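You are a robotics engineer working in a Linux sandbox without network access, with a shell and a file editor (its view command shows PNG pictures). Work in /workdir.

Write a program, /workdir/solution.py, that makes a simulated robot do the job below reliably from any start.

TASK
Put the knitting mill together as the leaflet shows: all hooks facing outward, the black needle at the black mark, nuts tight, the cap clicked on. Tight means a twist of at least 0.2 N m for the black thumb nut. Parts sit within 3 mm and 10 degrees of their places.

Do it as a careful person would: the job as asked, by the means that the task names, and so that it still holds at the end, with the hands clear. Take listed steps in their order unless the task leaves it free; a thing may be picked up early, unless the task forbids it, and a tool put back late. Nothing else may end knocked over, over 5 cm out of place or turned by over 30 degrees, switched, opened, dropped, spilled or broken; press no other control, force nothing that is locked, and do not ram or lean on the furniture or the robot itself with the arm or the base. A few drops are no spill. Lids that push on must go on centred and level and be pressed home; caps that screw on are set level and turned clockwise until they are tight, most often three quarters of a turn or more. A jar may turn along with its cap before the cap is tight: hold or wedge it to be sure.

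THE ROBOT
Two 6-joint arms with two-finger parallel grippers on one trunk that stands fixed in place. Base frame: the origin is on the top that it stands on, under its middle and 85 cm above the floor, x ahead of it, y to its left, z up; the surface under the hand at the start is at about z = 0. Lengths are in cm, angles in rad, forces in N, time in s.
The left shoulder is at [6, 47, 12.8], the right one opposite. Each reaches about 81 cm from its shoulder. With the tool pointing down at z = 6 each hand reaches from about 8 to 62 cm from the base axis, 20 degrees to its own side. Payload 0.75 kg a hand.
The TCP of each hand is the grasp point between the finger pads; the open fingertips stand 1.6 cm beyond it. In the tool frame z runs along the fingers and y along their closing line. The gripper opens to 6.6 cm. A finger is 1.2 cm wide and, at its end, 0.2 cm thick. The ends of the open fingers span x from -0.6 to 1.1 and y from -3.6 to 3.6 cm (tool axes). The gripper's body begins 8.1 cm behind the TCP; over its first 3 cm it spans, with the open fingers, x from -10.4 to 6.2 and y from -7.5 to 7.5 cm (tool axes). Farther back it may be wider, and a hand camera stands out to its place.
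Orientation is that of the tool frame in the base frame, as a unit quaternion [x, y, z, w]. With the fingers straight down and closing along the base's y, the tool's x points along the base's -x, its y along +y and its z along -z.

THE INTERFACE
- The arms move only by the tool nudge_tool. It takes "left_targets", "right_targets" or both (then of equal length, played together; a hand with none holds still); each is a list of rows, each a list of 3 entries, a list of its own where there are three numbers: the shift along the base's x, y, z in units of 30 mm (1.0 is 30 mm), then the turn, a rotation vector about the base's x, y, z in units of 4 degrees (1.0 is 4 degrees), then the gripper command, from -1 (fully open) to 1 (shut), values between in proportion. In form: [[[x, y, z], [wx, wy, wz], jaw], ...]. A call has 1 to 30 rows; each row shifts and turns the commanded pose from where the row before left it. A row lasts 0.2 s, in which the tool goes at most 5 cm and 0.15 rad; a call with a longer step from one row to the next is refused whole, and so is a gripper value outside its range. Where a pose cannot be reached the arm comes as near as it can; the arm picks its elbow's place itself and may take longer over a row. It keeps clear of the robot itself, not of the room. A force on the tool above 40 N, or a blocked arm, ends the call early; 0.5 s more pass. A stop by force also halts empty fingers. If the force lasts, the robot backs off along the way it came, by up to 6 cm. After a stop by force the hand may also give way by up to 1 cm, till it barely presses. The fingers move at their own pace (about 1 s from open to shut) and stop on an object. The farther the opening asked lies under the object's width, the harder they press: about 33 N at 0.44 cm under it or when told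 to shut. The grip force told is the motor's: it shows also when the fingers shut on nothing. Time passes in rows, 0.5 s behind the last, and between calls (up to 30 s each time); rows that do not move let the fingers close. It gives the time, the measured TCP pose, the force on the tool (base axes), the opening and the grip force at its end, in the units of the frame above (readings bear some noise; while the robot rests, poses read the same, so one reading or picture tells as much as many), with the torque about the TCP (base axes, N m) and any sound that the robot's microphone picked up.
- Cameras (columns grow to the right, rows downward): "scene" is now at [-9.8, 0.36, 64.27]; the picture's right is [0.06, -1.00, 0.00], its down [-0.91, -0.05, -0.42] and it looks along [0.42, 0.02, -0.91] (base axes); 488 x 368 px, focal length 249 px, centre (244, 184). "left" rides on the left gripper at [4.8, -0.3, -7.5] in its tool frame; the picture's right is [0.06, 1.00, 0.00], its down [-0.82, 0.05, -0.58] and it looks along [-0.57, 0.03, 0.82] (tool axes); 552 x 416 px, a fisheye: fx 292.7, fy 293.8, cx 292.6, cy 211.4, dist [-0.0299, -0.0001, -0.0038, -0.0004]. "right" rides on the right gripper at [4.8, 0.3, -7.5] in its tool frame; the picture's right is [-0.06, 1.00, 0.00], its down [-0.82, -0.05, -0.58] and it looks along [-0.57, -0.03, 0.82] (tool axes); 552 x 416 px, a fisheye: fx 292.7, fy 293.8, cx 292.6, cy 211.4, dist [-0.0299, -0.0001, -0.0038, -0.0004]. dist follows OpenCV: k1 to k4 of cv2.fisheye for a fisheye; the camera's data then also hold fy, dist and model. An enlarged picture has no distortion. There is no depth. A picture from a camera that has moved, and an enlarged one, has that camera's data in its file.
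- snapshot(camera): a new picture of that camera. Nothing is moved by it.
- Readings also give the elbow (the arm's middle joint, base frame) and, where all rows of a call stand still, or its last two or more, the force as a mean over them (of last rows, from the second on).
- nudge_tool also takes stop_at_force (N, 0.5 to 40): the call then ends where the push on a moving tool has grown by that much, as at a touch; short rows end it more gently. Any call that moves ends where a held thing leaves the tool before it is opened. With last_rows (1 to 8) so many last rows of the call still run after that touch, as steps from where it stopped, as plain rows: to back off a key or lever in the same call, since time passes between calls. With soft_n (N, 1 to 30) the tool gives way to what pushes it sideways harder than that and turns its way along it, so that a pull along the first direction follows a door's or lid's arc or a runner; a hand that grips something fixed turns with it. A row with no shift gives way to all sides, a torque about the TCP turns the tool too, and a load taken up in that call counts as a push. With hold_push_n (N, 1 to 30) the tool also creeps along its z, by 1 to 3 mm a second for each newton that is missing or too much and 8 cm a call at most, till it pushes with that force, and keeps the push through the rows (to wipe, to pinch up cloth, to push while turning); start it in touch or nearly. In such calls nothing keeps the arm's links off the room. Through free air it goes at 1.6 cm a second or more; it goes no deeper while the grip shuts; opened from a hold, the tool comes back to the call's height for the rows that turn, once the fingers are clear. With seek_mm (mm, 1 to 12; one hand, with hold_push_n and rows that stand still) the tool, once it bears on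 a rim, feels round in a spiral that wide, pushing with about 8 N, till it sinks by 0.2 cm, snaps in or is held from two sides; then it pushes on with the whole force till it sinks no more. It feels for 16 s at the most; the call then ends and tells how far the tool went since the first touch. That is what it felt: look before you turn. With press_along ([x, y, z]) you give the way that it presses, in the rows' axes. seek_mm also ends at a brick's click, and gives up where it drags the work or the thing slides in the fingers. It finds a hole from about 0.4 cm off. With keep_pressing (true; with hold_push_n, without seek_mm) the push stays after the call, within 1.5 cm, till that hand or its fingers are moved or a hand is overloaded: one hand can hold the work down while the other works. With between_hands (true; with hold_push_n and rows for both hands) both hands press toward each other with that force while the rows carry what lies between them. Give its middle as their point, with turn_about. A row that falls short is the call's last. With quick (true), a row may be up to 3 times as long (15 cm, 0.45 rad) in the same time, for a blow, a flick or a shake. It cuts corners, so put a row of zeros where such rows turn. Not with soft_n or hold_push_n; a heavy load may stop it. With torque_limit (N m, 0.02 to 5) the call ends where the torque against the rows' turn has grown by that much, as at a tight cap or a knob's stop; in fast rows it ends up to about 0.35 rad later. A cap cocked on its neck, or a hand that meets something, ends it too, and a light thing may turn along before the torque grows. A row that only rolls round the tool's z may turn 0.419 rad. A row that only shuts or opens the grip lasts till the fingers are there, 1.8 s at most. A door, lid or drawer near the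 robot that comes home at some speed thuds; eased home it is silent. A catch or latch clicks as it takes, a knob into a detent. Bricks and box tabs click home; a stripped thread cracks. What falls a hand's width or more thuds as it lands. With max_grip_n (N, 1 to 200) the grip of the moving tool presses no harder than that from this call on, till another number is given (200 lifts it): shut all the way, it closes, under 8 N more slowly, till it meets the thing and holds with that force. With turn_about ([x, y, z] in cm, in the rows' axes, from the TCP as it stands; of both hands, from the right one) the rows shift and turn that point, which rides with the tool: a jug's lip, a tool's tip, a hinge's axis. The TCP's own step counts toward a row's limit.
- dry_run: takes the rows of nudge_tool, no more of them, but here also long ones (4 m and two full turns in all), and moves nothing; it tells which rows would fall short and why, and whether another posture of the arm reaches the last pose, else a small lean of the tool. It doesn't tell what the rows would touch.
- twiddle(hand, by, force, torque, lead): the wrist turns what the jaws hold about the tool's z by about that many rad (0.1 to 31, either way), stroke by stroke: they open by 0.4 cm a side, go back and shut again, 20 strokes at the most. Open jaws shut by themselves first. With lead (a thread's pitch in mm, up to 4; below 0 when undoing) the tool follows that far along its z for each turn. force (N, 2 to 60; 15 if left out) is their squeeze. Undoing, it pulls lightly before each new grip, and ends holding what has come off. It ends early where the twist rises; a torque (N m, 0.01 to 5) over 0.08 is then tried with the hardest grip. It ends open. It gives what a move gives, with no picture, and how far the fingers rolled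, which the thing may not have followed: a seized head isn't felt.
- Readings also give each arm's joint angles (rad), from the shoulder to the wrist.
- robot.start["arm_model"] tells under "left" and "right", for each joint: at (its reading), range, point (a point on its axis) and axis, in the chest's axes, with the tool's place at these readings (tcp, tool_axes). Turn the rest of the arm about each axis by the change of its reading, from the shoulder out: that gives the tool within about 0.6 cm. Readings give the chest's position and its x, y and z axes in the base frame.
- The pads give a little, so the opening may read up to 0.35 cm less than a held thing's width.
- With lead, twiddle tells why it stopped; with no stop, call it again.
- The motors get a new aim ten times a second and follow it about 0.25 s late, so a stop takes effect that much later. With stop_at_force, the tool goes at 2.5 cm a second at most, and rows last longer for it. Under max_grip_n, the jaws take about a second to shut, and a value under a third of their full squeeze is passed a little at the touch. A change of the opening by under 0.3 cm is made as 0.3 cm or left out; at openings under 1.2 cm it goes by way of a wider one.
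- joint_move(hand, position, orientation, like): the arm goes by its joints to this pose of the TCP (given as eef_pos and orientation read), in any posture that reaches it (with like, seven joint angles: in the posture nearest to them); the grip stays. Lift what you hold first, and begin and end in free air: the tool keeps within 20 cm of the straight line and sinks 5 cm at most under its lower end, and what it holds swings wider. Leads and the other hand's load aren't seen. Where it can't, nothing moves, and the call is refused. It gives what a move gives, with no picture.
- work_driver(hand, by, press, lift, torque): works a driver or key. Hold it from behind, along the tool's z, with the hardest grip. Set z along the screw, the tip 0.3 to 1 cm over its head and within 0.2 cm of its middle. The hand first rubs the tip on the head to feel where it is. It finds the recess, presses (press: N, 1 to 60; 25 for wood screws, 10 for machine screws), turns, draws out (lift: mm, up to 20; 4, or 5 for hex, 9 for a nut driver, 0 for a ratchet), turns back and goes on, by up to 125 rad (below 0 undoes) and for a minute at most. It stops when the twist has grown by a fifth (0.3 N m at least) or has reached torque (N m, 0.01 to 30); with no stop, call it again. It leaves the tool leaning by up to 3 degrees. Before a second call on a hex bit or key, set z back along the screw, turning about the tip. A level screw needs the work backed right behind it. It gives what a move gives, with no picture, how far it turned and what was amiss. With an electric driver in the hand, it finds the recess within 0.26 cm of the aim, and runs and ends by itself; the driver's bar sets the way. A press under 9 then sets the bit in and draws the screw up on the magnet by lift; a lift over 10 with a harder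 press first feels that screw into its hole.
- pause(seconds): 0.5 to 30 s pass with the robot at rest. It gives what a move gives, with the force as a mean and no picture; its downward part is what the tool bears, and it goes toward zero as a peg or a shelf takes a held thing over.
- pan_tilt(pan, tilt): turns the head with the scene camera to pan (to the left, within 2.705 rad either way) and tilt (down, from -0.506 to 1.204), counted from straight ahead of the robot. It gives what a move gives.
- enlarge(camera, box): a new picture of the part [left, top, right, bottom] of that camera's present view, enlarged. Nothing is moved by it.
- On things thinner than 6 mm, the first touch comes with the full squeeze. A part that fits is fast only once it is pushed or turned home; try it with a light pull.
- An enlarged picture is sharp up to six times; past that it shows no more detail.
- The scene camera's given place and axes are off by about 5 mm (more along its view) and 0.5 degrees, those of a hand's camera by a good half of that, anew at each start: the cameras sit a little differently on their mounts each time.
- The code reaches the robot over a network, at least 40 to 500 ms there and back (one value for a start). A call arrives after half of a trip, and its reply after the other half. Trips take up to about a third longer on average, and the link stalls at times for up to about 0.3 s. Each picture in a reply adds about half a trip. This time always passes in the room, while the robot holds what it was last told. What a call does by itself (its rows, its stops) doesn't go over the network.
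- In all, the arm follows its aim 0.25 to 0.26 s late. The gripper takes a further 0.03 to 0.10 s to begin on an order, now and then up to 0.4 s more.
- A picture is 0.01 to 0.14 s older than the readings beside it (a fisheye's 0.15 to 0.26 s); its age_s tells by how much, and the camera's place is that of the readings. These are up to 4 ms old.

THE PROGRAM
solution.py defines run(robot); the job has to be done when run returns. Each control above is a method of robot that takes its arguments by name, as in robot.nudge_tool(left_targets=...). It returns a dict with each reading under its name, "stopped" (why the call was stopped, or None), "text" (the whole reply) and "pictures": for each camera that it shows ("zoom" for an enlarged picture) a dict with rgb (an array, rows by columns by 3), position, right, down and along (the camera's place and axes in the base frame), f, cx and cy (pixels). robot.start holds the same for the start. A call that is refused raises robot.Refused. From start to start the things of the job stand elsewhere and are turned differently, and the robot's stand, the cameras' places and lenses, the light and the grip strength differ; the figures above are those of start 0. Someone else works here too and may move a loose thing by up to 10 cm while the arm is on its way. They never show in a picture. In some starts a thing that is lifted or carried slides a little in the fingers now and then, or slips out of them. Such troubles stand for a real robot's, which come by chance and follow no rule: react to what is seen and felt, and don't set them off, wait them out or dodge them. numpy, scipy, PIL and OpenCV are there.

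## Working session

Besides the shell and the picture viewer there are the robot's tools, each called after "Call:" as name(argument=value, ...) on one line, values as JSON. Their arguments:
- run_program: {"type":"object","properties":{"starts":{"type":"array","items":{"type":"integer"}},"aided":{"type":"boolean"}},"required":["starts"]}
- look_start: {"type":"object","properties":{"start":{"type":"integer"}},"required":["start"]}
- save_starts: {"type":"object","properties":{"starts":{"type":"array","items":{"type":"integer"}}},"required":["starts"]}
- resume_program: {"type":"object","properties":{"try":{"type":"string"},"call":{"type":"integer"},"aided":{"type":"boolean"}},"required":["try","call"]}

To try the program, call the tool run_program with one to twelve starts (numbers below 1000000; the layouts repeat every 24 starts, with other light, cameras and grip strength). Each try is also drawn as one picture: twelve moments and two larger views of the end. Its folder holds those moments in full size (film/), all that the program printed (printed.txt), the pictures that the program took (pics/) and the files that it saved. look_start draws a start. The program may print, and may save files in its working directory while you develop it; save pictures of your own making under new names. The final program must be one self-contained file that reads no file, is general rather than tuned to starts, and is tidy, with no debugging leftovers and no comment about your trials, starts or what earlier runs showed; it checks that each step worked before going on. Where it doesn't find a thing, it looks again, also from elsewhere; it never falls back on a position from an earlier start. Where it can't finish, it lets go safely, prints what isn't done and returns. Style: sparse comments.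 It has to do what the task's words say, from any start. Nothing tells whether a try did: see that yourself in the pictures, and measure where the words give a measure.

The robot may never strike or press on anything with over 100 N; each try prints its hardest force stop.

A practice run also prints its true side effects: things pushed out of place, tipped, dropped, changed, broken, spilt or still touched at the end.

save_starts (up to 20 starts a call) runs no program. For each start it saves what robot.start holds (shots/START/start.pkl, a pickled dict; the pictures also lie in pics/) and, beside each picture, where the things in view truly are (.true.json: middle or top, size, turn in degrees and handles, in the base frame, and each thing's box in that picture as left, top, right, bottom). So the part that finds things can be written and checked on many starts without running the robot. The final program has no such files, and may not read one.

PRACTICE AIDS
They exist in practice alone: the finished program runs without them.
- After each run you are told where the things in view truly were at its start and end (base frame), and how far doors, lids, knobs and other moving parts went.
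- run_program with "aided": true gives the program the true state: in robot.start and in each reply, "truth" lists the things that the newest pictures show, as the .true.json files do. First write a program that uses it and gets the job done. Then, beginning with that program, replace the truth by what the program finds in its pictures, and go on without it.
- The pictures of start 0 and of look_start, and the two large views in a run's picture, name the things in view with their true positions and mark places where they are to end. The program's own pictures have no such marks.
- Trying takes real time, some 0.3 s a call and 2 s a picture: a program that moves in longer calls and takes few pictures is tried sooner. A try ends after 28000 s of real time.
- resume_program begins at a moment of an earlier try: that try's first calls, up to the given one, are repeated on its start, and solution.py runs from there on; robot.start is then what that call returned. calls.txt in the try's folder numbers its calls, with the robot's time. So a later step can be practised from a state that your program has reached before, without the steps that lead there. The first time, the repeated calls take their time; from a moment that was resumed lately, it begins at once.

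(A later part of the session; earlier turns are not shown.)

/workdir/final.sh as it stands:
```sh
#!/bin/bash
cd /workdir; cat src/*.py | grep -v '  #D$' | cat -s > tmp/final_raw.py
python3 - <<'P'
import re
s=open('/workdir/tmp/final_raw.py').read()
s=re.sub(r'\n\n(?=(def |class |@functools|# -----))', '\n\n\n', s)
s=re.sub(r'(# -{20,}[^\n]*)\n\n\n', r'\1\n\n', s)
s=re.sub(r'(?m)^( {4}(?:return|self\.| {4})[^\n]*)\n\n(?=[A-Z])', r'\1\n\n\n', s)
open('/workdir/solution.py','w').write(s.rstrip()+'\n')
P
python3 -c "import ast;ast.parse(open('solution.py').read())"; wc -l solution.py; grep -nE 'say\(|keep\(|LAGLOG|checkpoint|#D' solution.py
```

```bash
cd /workdir && cp -r src tmp/src_060 && ./final.sh; awk 'length>120' solution.py | wc -l; sed -n 1,420p solution.py
```

```text
1935 solution.py
0
"""Assembles the knitting mill. Lengths are in cm, poses are 4 x 4 matrices."""
import contextlib
import functools
import itertools
import re

import cv2
import numpy as np
from scipy import ndimage
from scipy.optimize import least_squares
from scipy.spatial import ConvexHull
from scipy.spatial.transform import Rotation

X, Y, Z = np.eye(3)
DEG = np.pi / 180
DOWN = np.diag([-1.0, 1.0, -1.0])


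class Trouble(Exception):
    pass


def unit(v):
    return v / (np.linalg.norm(v, axis=-1, keepdims=True) + 1e-12)


def norm(v):
    return float(np.linalg.norm(v))


def wrap(a, period=2 * np.pi):
    return (a + period / 2) % period - period / 2


def rot(w):
    a = norm(w)
    if a < 1e-12:
        return np.eye(3)
    x, y, z = np.asarray(w) / a
    k = np.array([[0, -z, y], [z, 0, -x], [-y, x, 0]])
    return np.eye(3) + np.sin(a) * k + (1 - np.cos(a)) * k @ k


def rotvec(R):
    return Rotation.from_matrix(R).as_rotvec()


def pose(p=(0, 0, 0), R=None):
    T = np.eye(4)
    T[:3, 3] = p
    if R is not None:
        T[:3, :3] = R
    return T


def inv(T):
    return pose(-T[:3, :3].T @ T[:3, 3], T[:3, :3].T)


def put(T, P):
    return np.asarray(P, float) @ T[:3, :3].T + T[:3, 3]


def spin(a):
    return pose(R=rot(Z * a))


def heading(v):
    return float(np.arctan2(v[1], v[0]))


def radial(a):
    return np.stack([np.cos(a), np.sin(a), 0 * a], -1)


def gap(A, B):
    """Shift and turn, in the outer axes, that lead from pose A to pose B."""
    return np.r_[B[:3, 3] - A[:3, 3], rotvec(B[:3, :3] @ A[:3, :3].T)]


def moved(T, d):
    d = np.r_[d, np.zeros(6 - len(d))]
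    return pose(T[:3, 3] + d[:3], rot(d[3:]) @ T[:3, :3])


def raised(T, dz):
    return moved(T, Z * dz)


def at_height(T, z):
    return raised(T, z - T[2, 3])


def level(T):
    return pose([*T[:2, 3], 0], rot(Z * heading(T[:3, 0])))


def tilt(T):
    return float(np.arccos(np.clip(T[2, 2], -1, 1)))


def hand_pose(p, yaw=0.0, lean=0.0):
    """A hand over p, its camera behind it as seen along yaw, its fingers leaning ahead (degrees)."""
    return pose(p, rot(Z * yaw * DEG) @ rot(-Y * lean * DEG) @ DOWN)


# ---------------------------------------------------------------- vision

# hue and its tolerance in degrees, the saturations where the colour begins and is sure, their change with hue
HUES = {"pink": (343, 22, 0.09, 0.15, 0), "red": (0, 14, 0.45, 0.62, 0), "orange": (22, 12, 0.5, 0.62, 0.02),
        "yellow": (48, 17, 0.37, 0.52, -0.02), "green": (108, 34, 0.17, 0.27, 0), "teal": (173, 19, 0.23, 0.36, 0),
        "wood": (32, 12, 0.15, 0.24, 0)}
GREY = np.array([0.93, 1.0, 1.065])  # the board's colour, to which each camera is balanced
BLOOM = 0.4  # pixels by which the brighter side spreads over an edge, per unit of contrast


def ramp(v, low, high):
    return np.clip((v - low) / (high - low), 0, 1)


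def likeness(colour, rgb, around=0.62):
    """How much each pixel looks like the colour, from 0 to 1, amid things as bright as around."""
    h, s, v = np.moveaxis(cv2.cvtColor(rgb.astype(np.float32), cv2.COLOR_RGB2HSV), -1, 0)
    if colour == "white":
        return ramp(v, 0.4, 0.65) * ramp(s, 0.3, 0.16)
    if colour == "pale":
        return ramp(v, 0.25, 0.4) * ramp(s, 0.32, 0.22) * ramp(rgb[..., 2] / (rgb[..., 0] + 0.01), 1.06, 0.98)
    if colour == "black":
        return ramp(v / around, 0.8, 0.56) * ramp(s * v, 0.16, 0.08)
    cool = (rgb[..., 1] - rgb[..., 0]) / (v + 0.03)
    if colour == "blue":
        return ramp(abs(h - 205), 34, 22) * ramp(cool, 0.09, 0.125) * ramp(v, 0.08, 0.18)
    if colour == "bluish":
        return ramp(abs(h - 195), 50, 38) * ramp(cool, 0.045, 0.075) * ramp(v, 0.08, 0.18)
    hue, width, faint, sure, slope = HUES[colour]
    off = wrap(h - hue, 360)
    s = s - slope * off * (ramp(v, 0.95, 0.82) if colour == "orange" else 1)  # overexposed orange turns yellowish
    return ramp(abs(off), 1.3 * width, 0.8 * width) * ramp(s, faint, sure) * ramp(v, 0.08, 0.18)


class View:
    def __init__(self, picture, gain=1.0):
        self.rgb = np.minimum(np.asarray(picture["rgb"]) / 255 * gain, 1).astype(np.float32)
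        axes = np.array([picture["right"], picture["down"], picture["along"]], float).T
        self.T = pose(picture["position"], Rotation.from_matrix(axes).as_matrix())
        self.f = np.array([picture["f"], picture.get("fy", picture["f"])], float)
        self.c = np.array([picture["cx"], picture["cy"]], float) - 0.5
        self.dist = picture["dist"] if picture.get("model") == "fisheye" else None
        self.size = np.array(self.rgb.shape[1::-1])
        self.hands = []

    def stretch(self, angle):
        return 1 + sum(k * angle ** (2 * i + 2) for i, k in enumerate(self.dist))

    def project(self, P):
        Q = put(inv(self.T), P)
        if self.dist is None:
            return Q[..., :2] / np.maximum(Q[..., 2:], 1e-3) * self.f + self.c
        angle = np.minimum(np.arccos(np.clip(unit(Q)[..., 2:], -1, 1)), 1.5)
        return unit(Q[..., :2]) * angle * self.stretch(angle) * self.f + self.c

    def rays(self, uv):
        m = (np.asarray(uv, float) - self.c) / self.f
        if self.dist is None:
            d = np.concatenate([m, np.ones_like(m[..., :1])], -1)
        else:
            angle = r = np.linalg.norm(m, axis=-1, keepdims=True)
            for _ in range(6):
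                angle = r / self.stretch(angle)
            d = np.concatenate([unit(m) * np.sin(angle), np.cos(angle)], -1)
        return unit(d @ self.T[:3, :3].T)

    def on_plane(self, uv, z):
        d = self.rays(uv)
        return self.T[:3, 3] + d * (z - self.T[2, 3]) / np.minimum(d[..., 2:], -1e-3)

    def shows(self, uv, margin=3):
        inside = ((uv > margin) & (uv < self.size - 1 - margin)).all(-1)
        if self.dist is not None:
            inside &= np.linalg.norm((uv - self.c) / self.f, axis=-1) < 0.93
        return inside

    def box(self, P, zoom):
        """The part of the picture that holds the points, for an enlargement by zoom at most."""
        uv = self.project(np.atleast_2d(P))
        half = np.clip(0.6 * np.ptp(uv, axis=0).max() + 6, self.size / zoom / 2, self.size / 2)
        middle = np.clip((uv.min(0) + uv.max(0)) / 2, half, self.size - half)
        return np.r_[middle - half, middle + half].round().astype(int).tolist()

    def clear(self, P, things):
        """Which points are in the picture and not hidden."""
        rays = P - self.T[:3, 3]
        depth = cast(self.hands + things, self.T[:3, 3], unit(rays))[0]
        return self.shows(self.project(P)) & (depth > np.linalg.norm(rays, axis=1) - 0.1)

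    def scale(self, P):
        """Pixels to the cm at a point."""
        return self.f[0] / norm(P - self.T[:3, 3])

    def mask(self, colour):
        rgb = cv2.GaussianBlur(self.rgb, (0, 0), 0.7)
        if colour == "white":
            return ramp(rgb.min(2) / np.percentile(rgb.min(2), 99.5), 0.74, 0.88) * likeness(colour, rgb)
        if colour != "black":
            return likeness(colour, rgb)
        grey = ramp(np.ptp(rgb, axis=2) / (rgb.max(2) + 0.02), 0.36, 0.26) * (rgb.min(2) < 0.8)
        reach = 2.5 * self.f[0] / self.T[2, 3]
        weight = grey * rgb.max(2) ** 2 + 1e-3
        around = ndimage.uniform_filter(weight * rgb.max(2), 2 * reach) / ndimage.uniform_filter(weight, 2 * reach)
        return likeness(colour, rgb, np.maximum(around, 0.3))

    def sample(self, uv):
        uv = uv.astype(np.float32)
        return cv2.remap(self.rgb, uv[..., 0], uv[..., 1], cv2.INTER_CUBIC,
                         borderMode=cv2.BORDER_REPLICATE).clip(0, 1)


class Solid:
    """A convex body less some convex holes, with points strewn along its edges."""

    def __init__(self, corners, colour, holes=(), step=0.15, traced=True):
        self.corners = corners = np.asarray(corners, float)
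        self.colour, self.holes, self.traced = colour, holes, traced
        hull = ConvexHull(corners)
        self.planes = np.unique(hull.equations.round(5), axis=0)
        self.middle = (corners.min(0) + corners.max(0)) / 2
        self.radius = np.linalg.norm(corners - self.middle, axis=1).max()
        rows = []
        for i, others in enumerate(hull.neighbors):
            for k, j in enumerate(others):
                n, m = hull.equations[i, :3], hull.equations[j, :3]
                if j > i and n @ m < 0.9999:
                    a, b = corners[np.delete(hull.simplices[i], k)]
                    count = max(1, round(norm(b - a) / step))
                    rows += [(a + (b - a) * (t + 0.5) / count, (b - a) / count, n, m)
                             for t in range(count)]
        self.edges = np.array(rows)
        rims = [h.edges[abs(self.depth(h.edges[:, 0])) < 2e-3] for h in holes if h.traced]
        self.rims = np.concatenate(rims) if rims else self.edges[:0]

    def depth(self, P):
        return -(P @ self.planes[:, :3].T + self.planes[:, 3]).max(-1)

    def inset(self, P):
        """How far points lie within the outline, seen from above."""
        sides = self.planes[abs(self.planes[:, 2]) < 0.01]
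        return -(P @ sides[:, :3].T + sides[:, 3]).max(-1)

    def span(self, eye, rays):
        slope = rays @ self.planes[:, :3].T
        slope[abs(slope) < 1e-9] = 1e-9
        t = -(self.planes[:, :3] @ eye + self.planes[:, 3]) / slope
        return np.where(slope < 0, t, -1e9).max(1), np.where(slope > 0, t, 1e9).min(1)

    def hit(self, eye, rays):
        enter, leave = self.span(eye, rays)
        colours = np.full(len(rays), self.colour, object)
        for hole in self.holes:
            a, b = hole.span(eye, rays)
            through = (a < enter + 0.01) & (b > enter) & (b > a)
            enter = np.where(through, b, enter)
            colours[through] = hole.colour
        return np.where((enter < leave - 0.01) & (enter > 0), enter, np.inf), colours

    def outline(self, eye, creases=False):
        to_eye = eye - self.edges[:, 0]
        front = (self.edges[:, 2:] * to_eye[:, None]).sum(-1) > 0
        sharp = creases & front[:, 0] & ((self.edges[:, 2] * self.edges[:, 3]).sum(1) < 0.8)
        return np.concatenate([self.edges[sharp | (front[:, 0] != front[:, 1])], self.rims])[:, :2]


def cast(things, eye, rays):
    """Distance and colour of what each ray meets first among (solids, pose) pairs."""
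    depth = np.full(len(rays), np.inf)
    colours = np.full(len(rays), "", object)
    for solids, T in things:
        e, d = put(inv(T), eye), rays @ T[:3, :3]
        for solid in solids:
            v = solid.middle - e
            near = np.flatnonzero(v @ v - (d @ v) ** 2 < solid.radius ** 2)
            if len(near):
                t, c = solid.hit(e, d[near])
                first = t < depth[near]
                depth[near[first]], colours[near[first]] = t[first], c[first]
    return depth, colours


def contour(view, shape, T, others):
    """Outline points of the shape that the view should show, with the colours beside them."""
    eye = view.T[:3, 3]
    parts = [(s.outline(put(inv(T), eye)), s.colour) for s in shape if s.traced]
    edges = np.concatenate([e for e, _ in parts])
    own = np.concatenate([np.full(len(e), c, object) for e, c in parts])
    P, run = put(T, edges[:, 0]), edges[:, 1] @ T[:3, :3].T
    uv = view.project(P)
    length = np.linalg.norm(view.project(P + run) - uv, axis=1)
    keep = view.shows(uv) & (np.diff(np.floor(np.cumsum(length) / 2.5), prepend=0) > 0)
    local, P, run, own = edges[keep, 0], P[keep], run[keep], own[keep]
    distance = np.linalg.norm(P - eye, axis=1)
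    ray = unit(P - eye)
    side = unit(np.cross(ray, run)) * 1.3 / view.f[0]
    depth, colours = cast([(shape, T)] + list(others), eye,
                          unit(np.concatenate([ray, ray + side, ray - side])))
    (_, plus, minus), depth = colours.reshape(3, -1), depth.reshape(3, -1)
    keep = (depth[0] > distance - 0.12) & ((plus == own) != (minus == own))
    keep &= np.where(plus == own, depth[2], depth[1]) > distance - 0.5
    side[plus == own] *= -1
    uv = view.project(P)
    tangent = unit(view.project(P + 0.1 * run) - uv)
    normal = tangent[:, ::-1] * [1, -1]
    normal *= np.sign(((view.project(P + side * distance[:, None]) - uv) * normal).sum(1))[:, None]
    beyond = np.where(plus == own, minus, plus)
    return local[keep], uv[keep], normal[keep], own[keep], beyond[keep]


def find_edges(view, uv, normal, own, beyond, reach):
    """The best colour edge along each normal: its offset in pixels, weight and contrast."""
    steps = np.arange(-reach - 2.5, reach + 2.6, 0.5)
    line = uv[:, None] + normal[:, None] * steps[:, None]
    aside = normal[:, None, ::-1] * [1, -1]
    rgb = sum(view.sample(line + k * aside) for k in (-0.8, 0, 0.8)) / 3
    slope = np.linalg.norm(ndimage.gaussian_filter1d(rgb, 1.3, 1, order=1), axis=2)
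    like = np.zeros(slope.shape)
    for colour in set(own):
        like[own == colour] = likeness(colour, rgb[own == colour], rgb[own == colour].max((1, 2))[:, None] + 0.01)
    dark = beyond == "hole"
    light = rgb[dark].mean(2)
    like[dark] = ramp(light / (light.max(1, keepdims=True) + 1e-3), 0.45, 0.9)
    behind = np.zeros(slope.shape)
    for colour in set(beyond) & set(HUES):
        rows = (beyond == colour) & np.isin(own, ("blue", "black"))
        if rows.any():
            behind[rows] = -likeness(colour, rgb[rows])
    cool = ramp((rgb[..., 2] - rgb[..., 0]) / (rgb.max(2) + 0.03), 0, 0.16)
    cool[(own != "blue") | (beyond == "")] = 0
    fall = np.max([np.maximum(a[:, 1:-9] - a[:, 9:-1], a[:, 3:-7] - a[:, 7:-3]) for a in (like, behind, cool)], 0)
    left, mid, right = slope[:, 4:-6], slope[:, 5:-5], slope[:, 6:-4]
    weight = ramp(fall, 0.1, 0.5) * ramp(mid, 0.008, 0.03) * ((mid >= left) & (mid > right))
    best = (weight * np.sqrt(mid) * np.exp(-(steps[5:-5] / reach) ** 2)).argmax(1)
    light = np.log(rgb.mean(2) + 0.05)
    a, b, c, w, contrast = (v[np.arange(len(uv)), best]
                            for v in (left, mid, right, weight, light[:, 1:-9] - light[:, 9:-1]))
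    return steps[5:-5][best] + 0.25 * (a - c) / np.minimum(a - 2 * b + c, -1e-6), w, contrast


def align(view, shape, T, others, reach=0.3):
    """The level shift that lays a shape's edges on the strongest in a view, and how far it stands out."""
    edges = np.concatenate([s.outline(put(inv(T), view.T[:3, 3]), True) for s in shape])
    P, run = put(T, edges[:, 0]), edges[:, 1] @ T[:3, :3].T
    clear = view.clear(P, [(shape, T)] + others)
    if clear.mean() < 0.25:
        return np.zeros(3), 0.0
    P, run, width = P[clear], run[clear], 0.025 * view.scale(P[0])
    normal = unit(view.project(P + 0.1 * run) - view.project(P))[:, ::-1] * [width, -width]
    steps = np.arange(-reach, reach + 0.01, 0.02)
    shifts = np.array([(x, y, 0) for x in steps for y in steps])
    uv = view.project(P + shifts[:, None])
    light = np.log(cv2.GaussianBlur(view.rgb, (0, 0), width) + 0.1)
    a, b = (cv2.remap(light, *np.moveaxis(np.float32(uv + k * normal), -1, 0), cv2.INTER_LINEAR) for k in (1, -1))
    score = np.sqrt(np.linalg.norm(a - b, axis=2)).mean(1)
    best = (score * np.exp(-(shifts ** 2).sum(1) / (1.4 * reach) ** 2)).argmax()
    return shifts[best], float(score[best] / np.median(score))


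def spread(shift, turn, axes=None, pivot=(0, 0, 0)):
    """Information matrix of a pose known to these cm and degrees along the axes, at a point off its origin."""
    sigma = np.r_[np.ones(3) * shift, np.ones(3) * turn * DEG]
    B = np.kron(np.eye(2), np.eye(3) if axes is None else axes[:3, :3])
    lever = np.eye(6)
    lever[:3, 3:] = np.cross(np.eye(3), pivot).T
    return lever.T @ B @ np.diag(sigma ** -2.0) @ B.T @ lever


class Fit:
    """The pose that lays a shape's outline on the edges in some views."""

    def __init__(self, views, shape, guess, prior, others=(), reaches=(7, 4, 2.5, 2), start=None):
        self.T = guess if start is None else start
        self.info, self.share, self.count, self.bloom = np.zeros((6, 6)), 0.0, 0.0, BLOOM
        for reach in reaches:
            found = []
            for view in views:
                local, uv, normal, own, beyond = contour(view, shape, self.T, view.hands + list(others))
                if len(uv):
                    offset, weight, contrast = find_edges(view, uv, normal, own, beyond, reach)
                    found.append((view, local, uv + normal * offset[:, None], normal, weight, contrast))
            if not found:
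                return
            self.settle(found, guess, prior, reach)

    def settle(self, found, guess, prior, reach):
        weight, contrast = (np.concatenate([f[k] for f in found]) for k in (4, 5))
        for scale in np.maximum(reach * np.array([1.0, 0.6, 0.4, 0.3]), 0.7):
            J, miss = [], []
            for view, local, target, normal, _, _ in found:
                P = put(self.T, local)
                uv = view.project(P)
                g = np.stack([((view.project(P + 1e-3 * e) - uv) * normal).sum(1) for e in (X, Y, Z)], 1)
                J.append(1e3 * np.c_[g, np.cross(P - self.T[:3, 3], g)])
                miss.append(((target - uv) * normal).sum(1))
            J, miss = np.c_[np.concatenate(J), contrast], np.concatenate(miss) - self.bloom * contrast
            w = weight / (1 + (miss / scale) ** 2) ** 2
            trust = w / (0.6 + 0.12 * reach) ** 2
            H = J.T @ (J * trust[:, None])
            H[6, 6] += 25
            self.info = H[:6, :6] - np.outer(H[6, :6], H[6, :6]) / H[6, 6]
            H[:6, :6] += prior
            pull = J.T @ (miss * trust) + np.r_[prior @ gap(self.T, guess), 25 * (BLOOM - self.bloom)]
            step = np.linalg.solve(H, pull)
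            self.T, self.bloom = moved(self.T, step[:6]), self.bloom + step[6]
        self.count = float(w.sum())
        self.share = self.count / len(w)


# ---------------------------------------------------------------- the kit's shapes

def prism(outline, low, high):
    return np.array([[x, y, z] for z in (low, high) for x, y in outline])
```

```bash
cd /workdir && sed -n 420,920p solution.py
```

```text
def box(x, y, z):
    return np.array([[a, b, c] for a in x for b in y for c in z], float)


def disc(radius, low, high, sides=32, at=(0, 0)):
    return prism(radius * radial(np.arange(sides) * 2 * np.pi / sides)[:, :2] + at, low, high)


def rounded(x, y, radius):
    a = np.linspace(0, np.pi / 2, 6)
    return [(cx + sx * radius * (np.cos(t) - 1), cy + sy * radius * (np.sin(t) - 1))
            for cx, sx in zip(x, (-1, 1)) for cy, sy in zip(y, (-1, 1)) for t in a]


def hole(corners, colour="hole", traced=True, step=0.15):
    return Solid(corners, colour, step=step, traced=traced)


@functools.lru_cache(64)
def fingers(width):
    wedge = np.r_[box((-0.12, 0.88), (-0.02, 0.15), [1.5]), box((-1.9, 1.9), (0.49, 2.33), [-3.5])]
    root = np.r_[box((-1.9, 2.0), (0.49, 3.6), [-3.5]), box((-2.9, 3.7), (0.8, 4.0), [-6.3])]
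    return [Solid((corners + Y * width / 2) * [1, side, 1], "black", step=step, traced=corners is wedge)
            for corners, step in ((wedge, 0.12), (root, 9)) for side in (-1, 1)]


OPEN = 6.6
PALM = [Solid(corners, "black", step=9, traced=False) for corners in (  # rail, bracket and camera
    box((-3.7, 4.1), (-7.9, 7.9), (-13, -7.7)), box((-11.2, 4.1), (-3.3, 3.3), (-17, -8.1)),
    box((2.5, 7.0), (-2.0, 2.0), (-10.5, -7.0)))]


def station(radius, degrees, z):
    return pose(radius * radial(degrees * DEG) + z * Z, rot(Z * degrees * DEG))


BOARD, DECK, TOP = 0.9, 2.25, 7.1
SLOTS = [station(4.8, 30 * k, TOP) for k in range(12)]
MARKED = 6
MARK = box((-5.6, -5.4), (-0.15, 0.15), [TOP])
STUDS = [station(9.8, -60, 6.1), station(9.8, 120, 6.1)]
SHAFT = station(9.28, 230, 7.6)
SOCKET = station(8.8, 35, 4.5)
FRAME = pose([1.75, 9.93, 2.9])
MILL = [
    Solid(disc(5.78, DECK, TOP, 48), "white", step=0.2, holes=[
        hole(disc(3.7, DECK, TOP, 48), "white"),
        *(hole(put(T, box((-0.45, 0.45), (-0.35, 0.35), (-3, 0))), traced=k != MARKED, step=0.1)
          for k, T in enumerate(SLOTS))]),
    Solid(prism(rounded((-8.71, 8.71), (-12.13, 12.13), 1.96), 1.0, DECK), "pink", step=0.2),
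    Solid(put(SOCKET, disc(1.18, -2.3, 0)), "pink", [hole(put(SOCKET, box((-0.55, 0.55), (-0.55, 0.55), (-2, 0))))]),
    *(Solid(put(T, disc(0.28, -3.8, -0.1, 8)), "steel", traced=False) for T in (*STUDS, SHAFT)),
    *(Solid(box(x, (-0.35, 0.35), (TOP - 0.5, TOP + 0.02)), "black", traced=False)
      for x in ((-5.85, -5.3), (-4.3, -3.68))),
]
DRUM_TOP = np.concatenate([disc(radius, TOP, TOP, 48)[:48] for radius in (3.7, 4.2, 4.7, 5.2)])
STUD_END = [Solid(np.r_[disc(0.3, -0.9, -0.08, 24), disc(0.22, -0.08, 0, 24)], "steel", step=0.04)]
SHAFT_END = [Solid(np.r_[disc(0.4, -1, -0.15, 24), disc(0.25, -0.15, 0, 24)], "steel", step=0.04)]
FRAME_BARS = [Solid(box((-1.35, 1.35), (-1.95, 1.95), (-0.65, 0)), "pink", step=0.1,
                    holes=[hole(box((-1.1, 1.1), (-1.7, 1.7), (-0.65, 0)), step=0.1)])]
SOCKET_TOP = [Solid(disc(1.18, -1, 0), "pink", [hole(box((-0.55, 0.55), (-0.55, 0.55), (-2, 0)), step=0.04)])]


def needle(colour):
    profiles = ([(-0.4, 0.3), (0.4, 0.3), (0.4, 5), (0, 5.6), (-0.4, 5.6)],
                [(-0.4, 5.6), (0, 5.6), (0, 6.62), (-0.4, 6.62)],
                [(-0.4, 6.62), (0.9, 6.62), (0.6, 7.1), (-0.1, 7.1)],
                [(0.55, 6.62), (0.9, 6.62), (0.9, 5.93), (0.7, 5.93)])
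    pieces = [prism(p, -0.3, 0.3)[:, [0, 2, 1]] for p in profiles]
    pieces[0] = np.r_[pieces[0], box((-0.25, 0.25), (-0.15, 0.15), [0])]
    return [Solid(corners, colour, step=0.06) for corners in pieces]


def ring(colour, outer, height):
    return Solid(disc(outer, 0, height, 48), colour, [hole(disc(5.9, 0, height, 48), colour)])


LUG = [(6.5, -1.27), (10.27, -1.27), (11.1, -0.54), (11.1, 0.54), (10.27, 1.27), (6.5, 1.27)]
GEAR_RING = [ring("yellow", 6.88, 1.4)]
CLAMP_RING = [ring("teal", 6.9, 1)] + [
    Solid(prism(LUG, 0, 1) * [s, 1, 1], "teal", [hole(disc(0.39, 0, 1, 16, (9.8 * s, 0)), step=0.06)]) for s in (-1, 1)]
NUT = [Solid(disc(1.34, 0.45, 1.5, 12), "black", [hole(disc(0.34, 0.5, 1.5, 16), step=0.05)], step=0.06),
       Solid(disc(0.6, 0, 0.45, 8), "black", traced=False)]
BLUE_NEEDLE, BLACK_NEEDLE = needle("blue"), needle("black")
RACK_HOLES = np.arange(-9, 9.1, 3.6)
RACK = [Solid(box((-1.3, 1.3), (-10.4, 10.4), (0, 2)), "wood", step=0.1,
              holes=[hole(box((-0.45, 0.45), (y - 0.35, y + 0.35), (0.1, 2)), step=0.1) for y in RACK_HOLES])]
BLOCK = [Solid(box((-1.3, 1.3), (-1.3, 1.3), (0, 2)), "wood", step=0.1)]
WHEEL = [Solid(np.r_[disc(2.7, 3.47, 4.37), disc(2.62, 4.37, 4.45)], "white",
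               [hole(disc(0.46, 3.47, 4.45, 16), step=0.06)], step=0.1),
         Solid(disc(2.15, 0, 1.3), "white", step=0.1), Solid(disc(0.9, 1.3, 3.47, 12), "white", traced=False),
         Solid(np.r_[disc(0.55, 4.45, 6.37, 16, (2.1, 0)), disc(0.38, 6.37, 6.57, 16, (2.1, 0))], "pink", step=0.08)]
CAP = [Solid(np.r_[disc(0.85, 0, 1.2, 24), disc(0.5, 1.2, 1.5, 24)], "red", step=0.05)]
COUNTER = [Solid(np.r_[box((-1.6, 1.6), (-1, 1), (0.2, 2.2)), box((-1.4, 1.4), (-0.8, 0.8), [0])], "orange", step=0.08),
           Solid(box((-1.2, 1.2), (-0.6, 0.6), (2.195, 2.215)), "white", step=0.08)]
GUIDE = [Solid(corners, "green", step=0.07) for corners in (
    np.r_[box((-0.5, 0.5), (-0.5, 0.5), (0.3, 8.5)), box((-0.35, 0.35), (-0.35, 0.35), [0])],
    box((0.5, 2.07), (-0.45, 0.45), (7.7, 8.5)), disc(0.63, 7.7, 8.5, 24, (2.07, 0)))]


class Grasp:
    """The hand's pose in a part's frame: the pads meet at centre, and the fingertips go deep beyond it.

    A grasp with play meets the faces askew, so that the part may stay that much wider in it.
    """

    def __init__(self, centre, width, yaw, deep, pitch=0, spare=1.4, pad=0.38, cost=0.0, play=0.0, roll=0):
        self.centre, self.width, self.play = np.array(centre, float), width, play
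        self.opening = min(OPEN, width + play + spare)
        self.T = pose(centre, rot(X * roll * DEG)) @ hand_pose(0 * Z, yaw, pitch) @ pose([-pad, 0, deep - 1.5])
        self.cost = cost + 0.5 * (1.4 - spare)


class Part:
    """A kind of loose part: its looks, how it may be held and how it may lie.

    It looks the same after a turn by period degrees, and fits its hole again after a turn by key degrees.
    """

    def __init__(self, name, shape, colours, period, grasps, lying=(), key=360):
        self.name, self.shape, self.colours, self.period, self.grasps = name, shape, colours.split(), period, grasps
        self.corners = np.concatenate([s.corners for s in shape])
        self.middle = (self.corners.min(0) + self.corners.max(0)) / 2
        self.radius = np.linalg.norm(self.corners - self.middle, axis=1).max()
        self.turns, self.keys = ([spin(a * DEG) for a in range(0, 360, step)] for step in (period or 20, key))
        rolls = [pose(R=rot(w * 90 * DEG)) for w in (0 * Z, *lying)]
        self.rests = [raised(T, BOARD - put(T, self.corners)[:, 2].min()) for T in rolls]

    def yaws(self, T):
        """The degrees of turn about the upright within which the part at that pose looks different."""
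        return self.period if abs(T[2, 2]) > 0.9 else 360


def side_grasps(heights, width, thickness):
    """Grasps across a lying bar, leaning so that it can be stood up afterwards."""
    return [Grasp((0, 0, z), width, yaw, (thickness / 2 - short - 0.5 * np.sin(lean * DEG)) / np.cos(lean * DEG),
                  side * (90 - lean), spare, cost=0.1 * i + 0.02 * abs(lean - 40) + 6 * (short - 0.08))
            for i, z in enumerate(heights) for yaw in (90, -90) for side in (1, -1)
            for lean in (0, 20, 30, 40, 50) for spare, short in ((1.4, 0.08), (0.8, 0.08), (0.8, 0.3), (0.45, 0.2))]


def box_grasps(centre, across, roll):
    """Grasps on the counter from the side of one of its long faces; the skewed ones are for cramped places."""
    return ([Grasp(centre, width, yaw, 0.45, pitch, cost=0.02 * abs(pitch) + 0.1 * width, roll=roll)
             for yaw, width in ((0, across), (90, 3.2)) for pitch in range(-45, 46, 15)]
            + [Grasp(centre, width, yaw + side * skew, 0.45, -30, cost=2 + 0.05 * skew, play=0.03 * skew, roll=roll)
               for yaw, width, skew in ((0, across, 15), (0, across, 30), (90, 3.2, 15)) for side in (1, -1)])


NEEDLE_GRASPS = [Grasp((0.08, 0, 5.9), 0.6, 180, 0.6), Grasp((-0.1, 0, 5.9), 0.6, 0, 0.6, cost=1.5),
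                 *side_grasps((4.4,), 0.8, 0.7)]
YELLOW = Part("yellow gear ring", GEAR_RING, "yellow", 0, [Grasp((6.45, 0, 1.05), 1.05, yaw, 0.3) for yaw in (90, -90)])
TEAL = Part("teal clamp ring", CLAMP_RING, "teal", 180,
            [Grasp((8, 0, 0.55), 2.54, 180, 0.35), Grasp((8.2, 0, 0.55), 2.54, 0, 0.35, cost=1.5)])
THUMB_NUT = Part("black thumb nut", NUT, "black", 30,
                 [Grasp((0, 0, 1.0), 2.65, 15, 0.55, spare=spare, pad=0) for spare in (1.4, 0.8)])
BLACK = Part("black needle", BLACK_NEEDLE, "black", 360, NEEDLE_GRASPS, (X, -X), 180)
BLUE = Part("blue needle", BLUE_NEEDLE, "blue", 360, NEEDLE_GRASPS, (X, -X), 180)
CRANK = Part("white crank wheel", WHEEL, "white pink", 360,
             [Grasp((0, 0, 3.92), 5.4, yaw, 0.4, pad=0.3, cost=0.3 * (1 - np.cos(yaw * DEG)) * (abs(yaw) > 120))
              for yaw in range(-180, 180, 15)]
             + [Grasp((0, 0, 3.92), 5.4, yaw, 0.6, side * (81 - lean), pad=0.3, cost=2.5)
                for yaw in range(0, 360, 30) for side in (1, -1) for lean in (0, 25, 35, 45)],
             0.9 * radial(np.arange(0, 360, 30) * DEG))
RED = Part("red cap", CAP, "red", 0,
           [Grasp((0, 0, 0.7), 1.7, 90, 0.4, pitch, spare, 0.3, cost=1.5 * (pitch != 0))
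            for pitch in (0, -20, 20, -40, 40, -50, 50, -90, 90) for spare in (1.4, 0.8)], (X, -X))
PRESS = Grasp((0, 0, 1.5), 0, 0, 0).T  # the shut fingertips on the cap
ORANGE = Part("orange row counter", COUNTER, "orange", 180,
              [*box_grasps((0, 0, 1.55), 2.0, 0), *box_grasps((0, -0.35, 1.1), 2.2, 90),
               *box_grasps((0, 0.35, 1.1), 2.2, -90), *box_grasps((0, 0, 0.65), 2.0, 180),
               *(Grasp((0, 0, 1.3), width, yaw, 0.1, side * pitch, cost=1.5)
                 for yaw, width in ((0, 2.0), (90, 3.2)) for side in (1, -1)
                 for pitch in (35, 40, 50, 55, 75, 90, 105, 125, 130, 140, 145))], (X, -X, Y, -Y, 2 * X))
GREEN = Part("green yarn guide", GUIDE, "green", 360,
             [Grasp((0, 0, 7.4), 1.0, yaw, 0.6, pitch, cost=0.02 * abs(pitch) + 0.5 * (yaw == 180))
              for yaw, pitch in ((0, 0), (0, 15), (0, -12), (180, 15), (180, 30))]
             + [Grasp((2.0, 0, 8.1), 0.8, yaw, 0.45 - 0.005 * abs(pitch), pitch, spare, cost=0.5 + 0.02 * abs(pitch),
                      roll=roll)
                for yaw in (0, 180) for roll in (90, -90) for pitch in range(-30, 31, 15) for spare in (1.4, 0.8)]
             + side_grasps((4.8, 5.6, 4.0, 1.4), 1.0, 1.0), (X, -X), 90)


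class Seat:
    """Where a part is put, in the mill's frame: on the mill, in a rack or, with no holder, on the board.

    The part first touches at entry above that and is let go at release. The hand's
    camera sees the landmark, a (shape, pose) pair, with the part held at lookout above the entry.
    """

    def __init__(self, part, T, entry, release=0.0, landmark=None, lookout=1.3, cost=0.0, holder=MILL):
        self.part, self.T, self.entry, self.release, self.cost = part, T, entry, release, cost
        self.landmark, self.lookout, self.holder = landmark, lookout, holder


SEATS = [
    Seat(YELLOW, pose([0, 0, DECK]), TOP - DECK, TOP - DECK - 0.55),
    Seat(TEAL, station(0, 120, 3.9), TOP - 3.9),
    *(Seat(THUMB_NUT, at_height(T, 4.9), 1.15, 0.55, (STUD_END, T), 4.2) for T in STUDS),
    Seat(BLACK, at_height(SLOTS[MARKED], 4.6), 2.5, lookout=5.0),
    *(Seat(BLUE, at_height(T, 4.6), 2.5, lookout=3.3) for T in SLOTS[MARKED + 1:] + SLOTS[:MARKED]),
    Seat(CRANK, pose(at_height(SHAFT, DECK)[:3, 3], rot(-Z * 90 * DEG)), 7.6 - DECK),
    Seat(RED, at_height(SHAFT, 6.7), 0.9, 0.3, (SHAFT_END, SHAFT), 3.2),
    Seat(ORANGE, at_height(FRAME, DECK) @ spin(90 * DEG), 2.9 - DECK, 0.0, (FRAME_BARS, FRAME), 3.5),
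    Seat(GREEN, at_height(SOCKET, 2.5) @ spin(np.pi), 2.0, 0.0, (SOCKET_TOP, SOCKET), 3.5),
]


# ---------------------------------------------------------------- the arms

FRICTION = np.array([2.5, 14, 4, 3, 3.5, 3]) * 1e-3  # rad by which a moving joint trails its command
GIVE = np.array([1, 4, 1, 0, 0, 0]) * 1e-3  # rad by which it trails for each N m
USUAL_LOAD = np.array([0, 5, 3, 0, 0, 0])


class Arm:
    """One arm, moved in true poses.

    It learns two things as it works: how far the joints, the shoulder and the
    camera truly lie from their readings, and how far the joints trail their commands.
    """

    def __init__(self, robot, side, sounds):
        self.robot, self.side, self.sounds = robot, side, sounds
        start = robot.start
        model = start["arm_model"][side]
        chest = np.subtract(start[side + "_eef_pos"], model["tcp"])
        self.joints = [i for i, axis in enumerate(model["axis"]) if any(axis)]
        self.axes = unit(np.array(model["axis"])[self.joints])
        self.points = np.array(model["point"])[self.joints] + chest
        self.zero = np.array(model["at"])[self.joints]
        self.limits = np.array(model["range"])[self.joints] + [0.04, -0.04]
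        self.limits[[2, 4], 0] = 0.42, 0.25  # clear of the stretched elbow and the straight wrist
        self.tip = pose(model["tcp"] + chest, Rotation.from_matrix(np.transpose(model["tool_axes"])).as_matrix())
        self.sign, self.spin = np.sign(self.points[0, 1]), np.sign(self.axes[5] @ self.tip[:3, 2])
        self.note(start)
        self.whole, self.gain = View(start["pictures"][side]), np.ones(3)
        self.lens = inv(self.tip) @ self.whole.T
        self.jaw, self.drag = OPEN, [0.05]  # drag: the torques read while the wrist turned freely
        # joint offsets, give under load, shoulder's place, camera's shift and turn
        self.errors = np.zeros(21)
        self.error_prior = np.diag(np.r_[np.full(6, 3 * DEG), np.array([1, 1, 2, 8, 4, 1]) * 1e-3,
                                         0.8, 0.8, 0.25, np.full(3, 0.3), np.full(3, 0.4 * DEG)] ** -2.0)
        self.sightings = []
        # command's offset, sag under load, friction, friction under load, local rest
        self.lag = np.r_[np.zeros(12), FRICTION, np.zeros(12)]
        self.lag_cov = np.diag(np.r_[np.zeros(6), np.array([0, 1.5, 3, 6, 6, 0]) * 1e-3, FRICTION / 2,
                                     np.array([0, 1.5, 1.5, 0, 0, 0]) * 1e-3, np.full(6, 3e-3)] ** 2)
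        self.anchor()

    def note(self, reply):
        """Takes the joint angles that agree best with all of the rounded readings."""
        self.reply, self.width = reply, reply[self.side + "_grip_width"]
        self.sounds += re.findall("snap|pop", str(reply.get("heard")))
        told = pose(reply[self.side + "_eef_pos"], Rotation.from_quat(reply[self.side + "_orientation"]).as_matrix())
        q = (np.array(reply[self.side + "_joint angles"])[self.joints] / DEG).round(1) * DEG
        T, J, _ = self.chain(q)
        info = spread(0.015, 0.05)
        self.q = q + np.linalg.solve(J.T @ info @ J + np.eye(6) / (0.03 * DEG) ** 2, J.T @ info @ gap(T, told))

    def anchor(self, doubt=1.0):
        """Starts the record of the command anew, after a call that has moved it on its own."""
        self.command, self.aim = self.chain(self.q)[0], self.q
        self.lag[:6] = self.lag_cov[:6] = self.lag_cov[:, :6] = 0
        self.lag_cov[:6, :6] = np.linalg.inv(spread(0.6 * doubt, 0.7 * doubt))

    def chain(self, q):
        """The tool's pose, its Jacobian and a rough gravity torque at each joint."""
        T, axes, points = np.eye(4), [], []
        for axis, point, angle in zip(self.axes, self.points, q - self.zero):
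            axes.append(T[:3, :3] @ axis)
            points.append(put(T, point))
            R = rot(axis * angle)
            T = T @ pose(point - R @ point, R)
        T, axes, points = T @ self.tip, np.array(axes), np.array(points)
        mass = np.array([0, 0, 0.7, 0.6, 0.3, 0.8])
        lever = np.array([mass[j:] @ (points[j:] - points[j]) for j in range(6)])
        load = (np.cross(lever, -0.1 * Z) * axes).sum(1)
        return T, np.r_[np.cross(axes, T[:3, 3] - points).T, axes.T], load

    def solve(self, T, q):
        for _ in range(40):
            now, J, _ = self.chain(q)
            step = np.linalg.lstsq(J, gap(now, T), rcond=None)[0]
            q = q + step / max(1, abs(step).max() / 0.4)
            if abs(step).max() < 1e-4:
                return q
        return None

    def bent(self, q):
        return q + self.errors[:6] + self.errors[6:12] * (self.chain(q)[2] - USUAL_LOAD)

    def true(self, q=None):
        return moved(self.chain(self.bent(self.q if q is None else q))[0], self.errors[12:15])

    def mount(self):
        return moved(self.lens, self.errors[15:])

    def angles(self, T, near=None):
        """The readings at which the tool truly is at T, or None if that is out of reach."""
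        if near is None:
            across = T[:2, 3] - self.points[0, :2]
            waist = heading(across) * self.axes[0, 2]
            near = np.array([waist, 0, 1.5, 0, 1.6, 0])
            turned = self.chain(near)[0]
            near[5] = heading(turned[:3, :3].T @ T[:3, 0]) * (self.chain(near)[1][3:, 5] @ turned[:3, 2])
        goal = self.solve(moved(T, -self.errors[12:15]), near)
        if goal is None:
            return None
        q = 2 * goal - self.bent(goal)
        q = wrap(q + goal - self.bent(q))
        return q if (q > self.limits[:, 0]).all() and (q < self.limits[:, 1]).all() else None

    def reaches(self, *poses):
        return all(self.angles(T) is not None for T in poses)

    def aloft(self, T, z):
        """The pose at that height, leaning outward as far as the wrist needs it to."""
        T = at_height(T, z)
        axis = unit(np.cross(T[:3, 3] - self.points[0], Z))
        for lean in range(0, 50, 5):
            leaning = moved(T, np.r_[0, 0, 0, axis * lean * DEG])
            if self.reaches(leaning):
                return leaning
        return None

    def meets_robot(self, *targets):
        """Whether the robot's shoulder or post is in the way to the last target, or close to it."""
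        qs = self.path(targets, 3)
        shoulder, post = (unit((p - targets[-1][:3, 3]) * [1, 1, 0]) for p in (self.points[0], 0))
        qs = [qs[i] for i in np.linspace(0, len(qs) - 1, 16).round().astype(int)[1:]]
        poses = [self.command] + [self.chain(q + self.trail(q, np.zeros(6)) @ self.lag)[0] for q in qs]
        rows = [self.row(gap(a, b)) for a, b in zip(poses, poses[1:])]
        rows += [self.row(np.r_[shift, 0, 0, 0]) for shift in (shoulder, 0.6 * post - shoulder)]
        return "fall short" in self.robot.dry_run(**{self.side + "_targets": rows})["text"]

    def trail(self, q, way):
        T, J, load = self.chain(q)
        offset = np.linalg.inv(J)
        return np.c_[offset[:, :3], offset[:, 3:] @ T[:3, :3], np.diag(load), np.diag(way),
                     np.diag(way * (abs(load) - 5)), np.eye(6)]

    def path(self, targets, speed):
        qs, T0 = [self.q], self.true()
        for T1 in targets:
            q0, q1 = qs[-1], self.angles(T1)
            if q1 is None:
                raise Trouble(f"the {self.side} hand cannot reach {T1[:3, 3].round(1)}")
            turn = abs(q1 - q0)
            count = int(max(norm(gap(T0, T1)[:3]) / speed, (turn[5] + turn[0]) / 0.1 if turn[5] > 0.3 else 0,
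                            norm(gap(T0, T1)[3:]) / 0.1, turn[:5].max() / 0.13)) + 1
            for s in np.arange(1, count + 1) / count:
                blend = q0 + s * (q1 - q0)
                T = pose(T0[:3, 3] + s * (T1[:3, 3] - T0[:3, 3]), self.true(blend)[:3, :3])
                q = self.angles(T, blend)
                qs.append(blend if q is None else q)
            T0 = T1
        return qs

    def row(self, d=np.zeros(6)):
        return [(d[:3] / 3).tolist(), (d[3:] / (4 * DEG)).tolist(), float(np.clip(1 - 2 * self.jaw / OPEN, -1, 1))]

    def send(self, rows, **options):
        for i in range(0, len(rows), 30):
            try:
                self.note(self.robot.nudge_tool(**{self.side + "_targets": rows[i:i + 30]}, **options))
            except self.robot.Refused as refusal:
                self.anchor()
                raise Trouble(f"a move was refused: {refusal}") from refusal
            if self.reply["stopped"] or "as far as" in self.reply["text"]:
                self.anchor(0.3 if "now the measured" in self.reply["text"] else 1)
                return False
        return True

    def go(self, *targets, speed=3.0, free=True, still=1, push=0.0):
        """Moves along straight lines, pushing down with push N; tells whether the call ran through."""
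        qs = self.path(targets, speed)
        centre = self.trail(self.q, np.zeros(6)) @ self.lag
        band = self.trail(self.q, np.ones(6)) @ self.lag - centre
        way = np.clip((self.aim - self.q - centre) / np.maximum(band, 1e-3), -1, 1)
        rows, edge, driven = [], self.q, np.zeros(6, bool)
        for q in qs[1:]:
            going = abs(q - edge) > 5e-4
            way, edge, driven = np.where(going, np.sign(q - edge), way), np.where(going, q, edge), driven | going
            self.aim = q + self.trail(q, way) @ self.lag - GIVE * self.chain(q)[1][2] * push / 100
            T = self.chain(self.aim)[0]
            d = gap(self.command, T)
            parts = int(max(norm(d[:3]) / 4.9, norm(d[3:]) / 0.148)) + 1
            rows += [self.row(d / parts)] * parts
            self.command = T
        before = self.q
        if not self.send(rows + [self.row()] * still):
            return False
        if free:
            self.learn_lag(self.trail(self.q, way)[driven], (self.aim - self.q)[driven], norm(self.q[:5] - before[:5]))
        return True

    def fly(self, *targets):
        if not self.go(*targets, still=3):
            raise Trouble(f"the {self.side} arm was stopped on its way: {self.reply['stopped']}")

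    def learn_lag(self, H, seen, travel):
        self.lag_cov[24:, 24:] += np.eye(6) * (0.5e-3 ** 2 + 4e-3 ** 2 * min(travel, 1))
        gain = self.lag_cov @ H.T @ np.linalg.inv(H @ self.lag_cov @ H.T + np.eye(len(H)) * 1.6e-3 ** 2)
        self.lag = self.lag + gain @ (seen - H @ self.lag)
        self.lag_cov = self.lag_cov - gain @ H @ self.lag_cov

    def sink(self, T, start, within, points=((0, 0, 1.2),), tries=5):
        """Comes down to T from start above it, correcting until the tool's points are in line."""
        for height in [start] + [0.0] * tries:
            sunk = min(0.0, self.true()[2, 3] - 0.05 - T[2, 3] - height)
            if not self.go(raised(T, height + max(sunk, -0.2 - height)), speed=1.0, still=2):
                raise Trouble(f"the {self.side} hand met something on its way down")
            miss = put(self.true(), points) - put(T, points)
            if height == 0 and np.linalg.norm(miss[:, :2], axis=1).max() < within and abs(miss[:, 2].mean()) < 0.25:
                return True
        return False

    def ease(self):
        """Takes the command back to where friction alone holds the arm."""
        self.aim = self.q + self.trail(self.q, np.zeros(6)) @ self.lag
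        T = self.chain(self.aim)[0]
        d, self.command = gap(self.command, T), T
        self.send([self.row(d / 2)] * 2)

    def roll(self, angle, step=0.4, still=0, **options):
        """Turns the last joint alone, clockwise as seen from the wrist; tells whether the call ran through."""
        count = int(abs(angle) / step) + 1
        axis = self.command[:3, :3] @ rot(-self.lag[3:6]) @ Z
        d = np.r_[0, 0, 0, axis * angle / count]
        self.command = moved(self.command, d * count)
        self.aim = self.aim + np.eye(6)[5] * angle * self.spin
        return self.send([self.row(d)] * count + [self.row()] * still, **options)

    def grip(self, width, force=None):
        self.jaw = width
        self.send([self.row()], **({} if force is None else {"max_grip_n": force}))
        return self.width

    def look(self, around=None, zoom=4.0):
        """A picture from the hand's camera, enlarged about some points if they leave room for that."""
        self.whole.T = self.true() @ self.mount()
        box = None if around is None else self.whole.box(around, zoom)
        if box is None or box[2] - box[0] > 0.75 * self.whole.size[0]:
            view = View(self.robot.snapshot(camera=self.side)["pictures"][self.side], self.gain)
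        else:
            view = View(self.robot.enlarge(camera=self.side, box=box)["pictures"]["zoom"], self.gain)
        view.q, view.fingers = self.q, fingers(self.width)
        return self.place(view)

    def place(self, view):
        view.tool = self.true(view.q)
        view.T = view.tool @ self.mount()
        view.hands = [(view.fingers, view.tool)]
        return view

    def see_fingers(self, *views):
        """Learns from the fingers' outline where the camera sits on the hand."""
        view = views[0]
        for v in views:
            v.hands = []
        fit = Fit(views, view.fingers, view.tool, spread(0.4, 0.4), reaches=(24, 16, 9, 5, 3, 2))
        if fit.share > 0.35:
            turn = np.kron(np.eye(2), view.tool[:3, :3])
            cov = np.linalg.inv(turn.T @ fit.info @ turn + spread(5, 20)) + np.linalg.inv(spread(0.03, 0.2))
            self.sightings.append((None, inv(view.T) @ fit.T, np.linalg.inv(cov), np.eye(4)))
            self.refit()
        for v in views:
            self.place(v)
        return fit

    def calibrate(self, view, fit, mill):
        """Takes in where a picture showed the mill."""
        lever = np.eye(6)
        lever[:3, 3:] = np.cross(np.eye(3), fit.T[:3, 3] - view.T[:3, 3]).T
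        cov = np.linalg.inv(fit.info + spread(5, 20)) + lever @ np.linalg.inv(spread(0.02, 0.06)) @ lever.T
        self.sightings.append((view.q, inv(view.T) @ fit.T, np.linalg.inv(cov), mill))
        self.refit()
        self.place(view)

    def refit(self):
        for _ in range(3):
            H, pull = self.error_prior.copy(), -self.error_prior @ self.errors
            for q, seen, info, place in self.sightings:
                tool, J = np.eye(4), np.zeros((6, 15))
                if q is not None:
                    tool, joints = self.true(q), self.chain(self.bent(q))[1]
                eye = tool @ self.mount()
                there, R = eye @ seen, tool[:3, :3]
                if q is not None:
                    joints[:3] += np.cross(joints[3:].T, there[:3, 3] - tool[:3, 3]).T
                    J = np.c_[joints, joints * (self.chain(q)[2] - USUAL_LOAD), np.eye(6, 3)]
                J = np.c_[J, np.r_[R, 0 * R], np.r_[np.cross(R.T, there[:3, 3] - eye[:3, 3]).T, R]]
                miss = gap(there, place)
                info = info / (1 + miss @ info @ miss / 30)
                H, pull = H + J.T @ info @ J, pull + J.T @ info @ miss
            self.errors = self.errors + np.linalg.solve(H, pull)


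# ---------------------------------------------------------------- finding things
```

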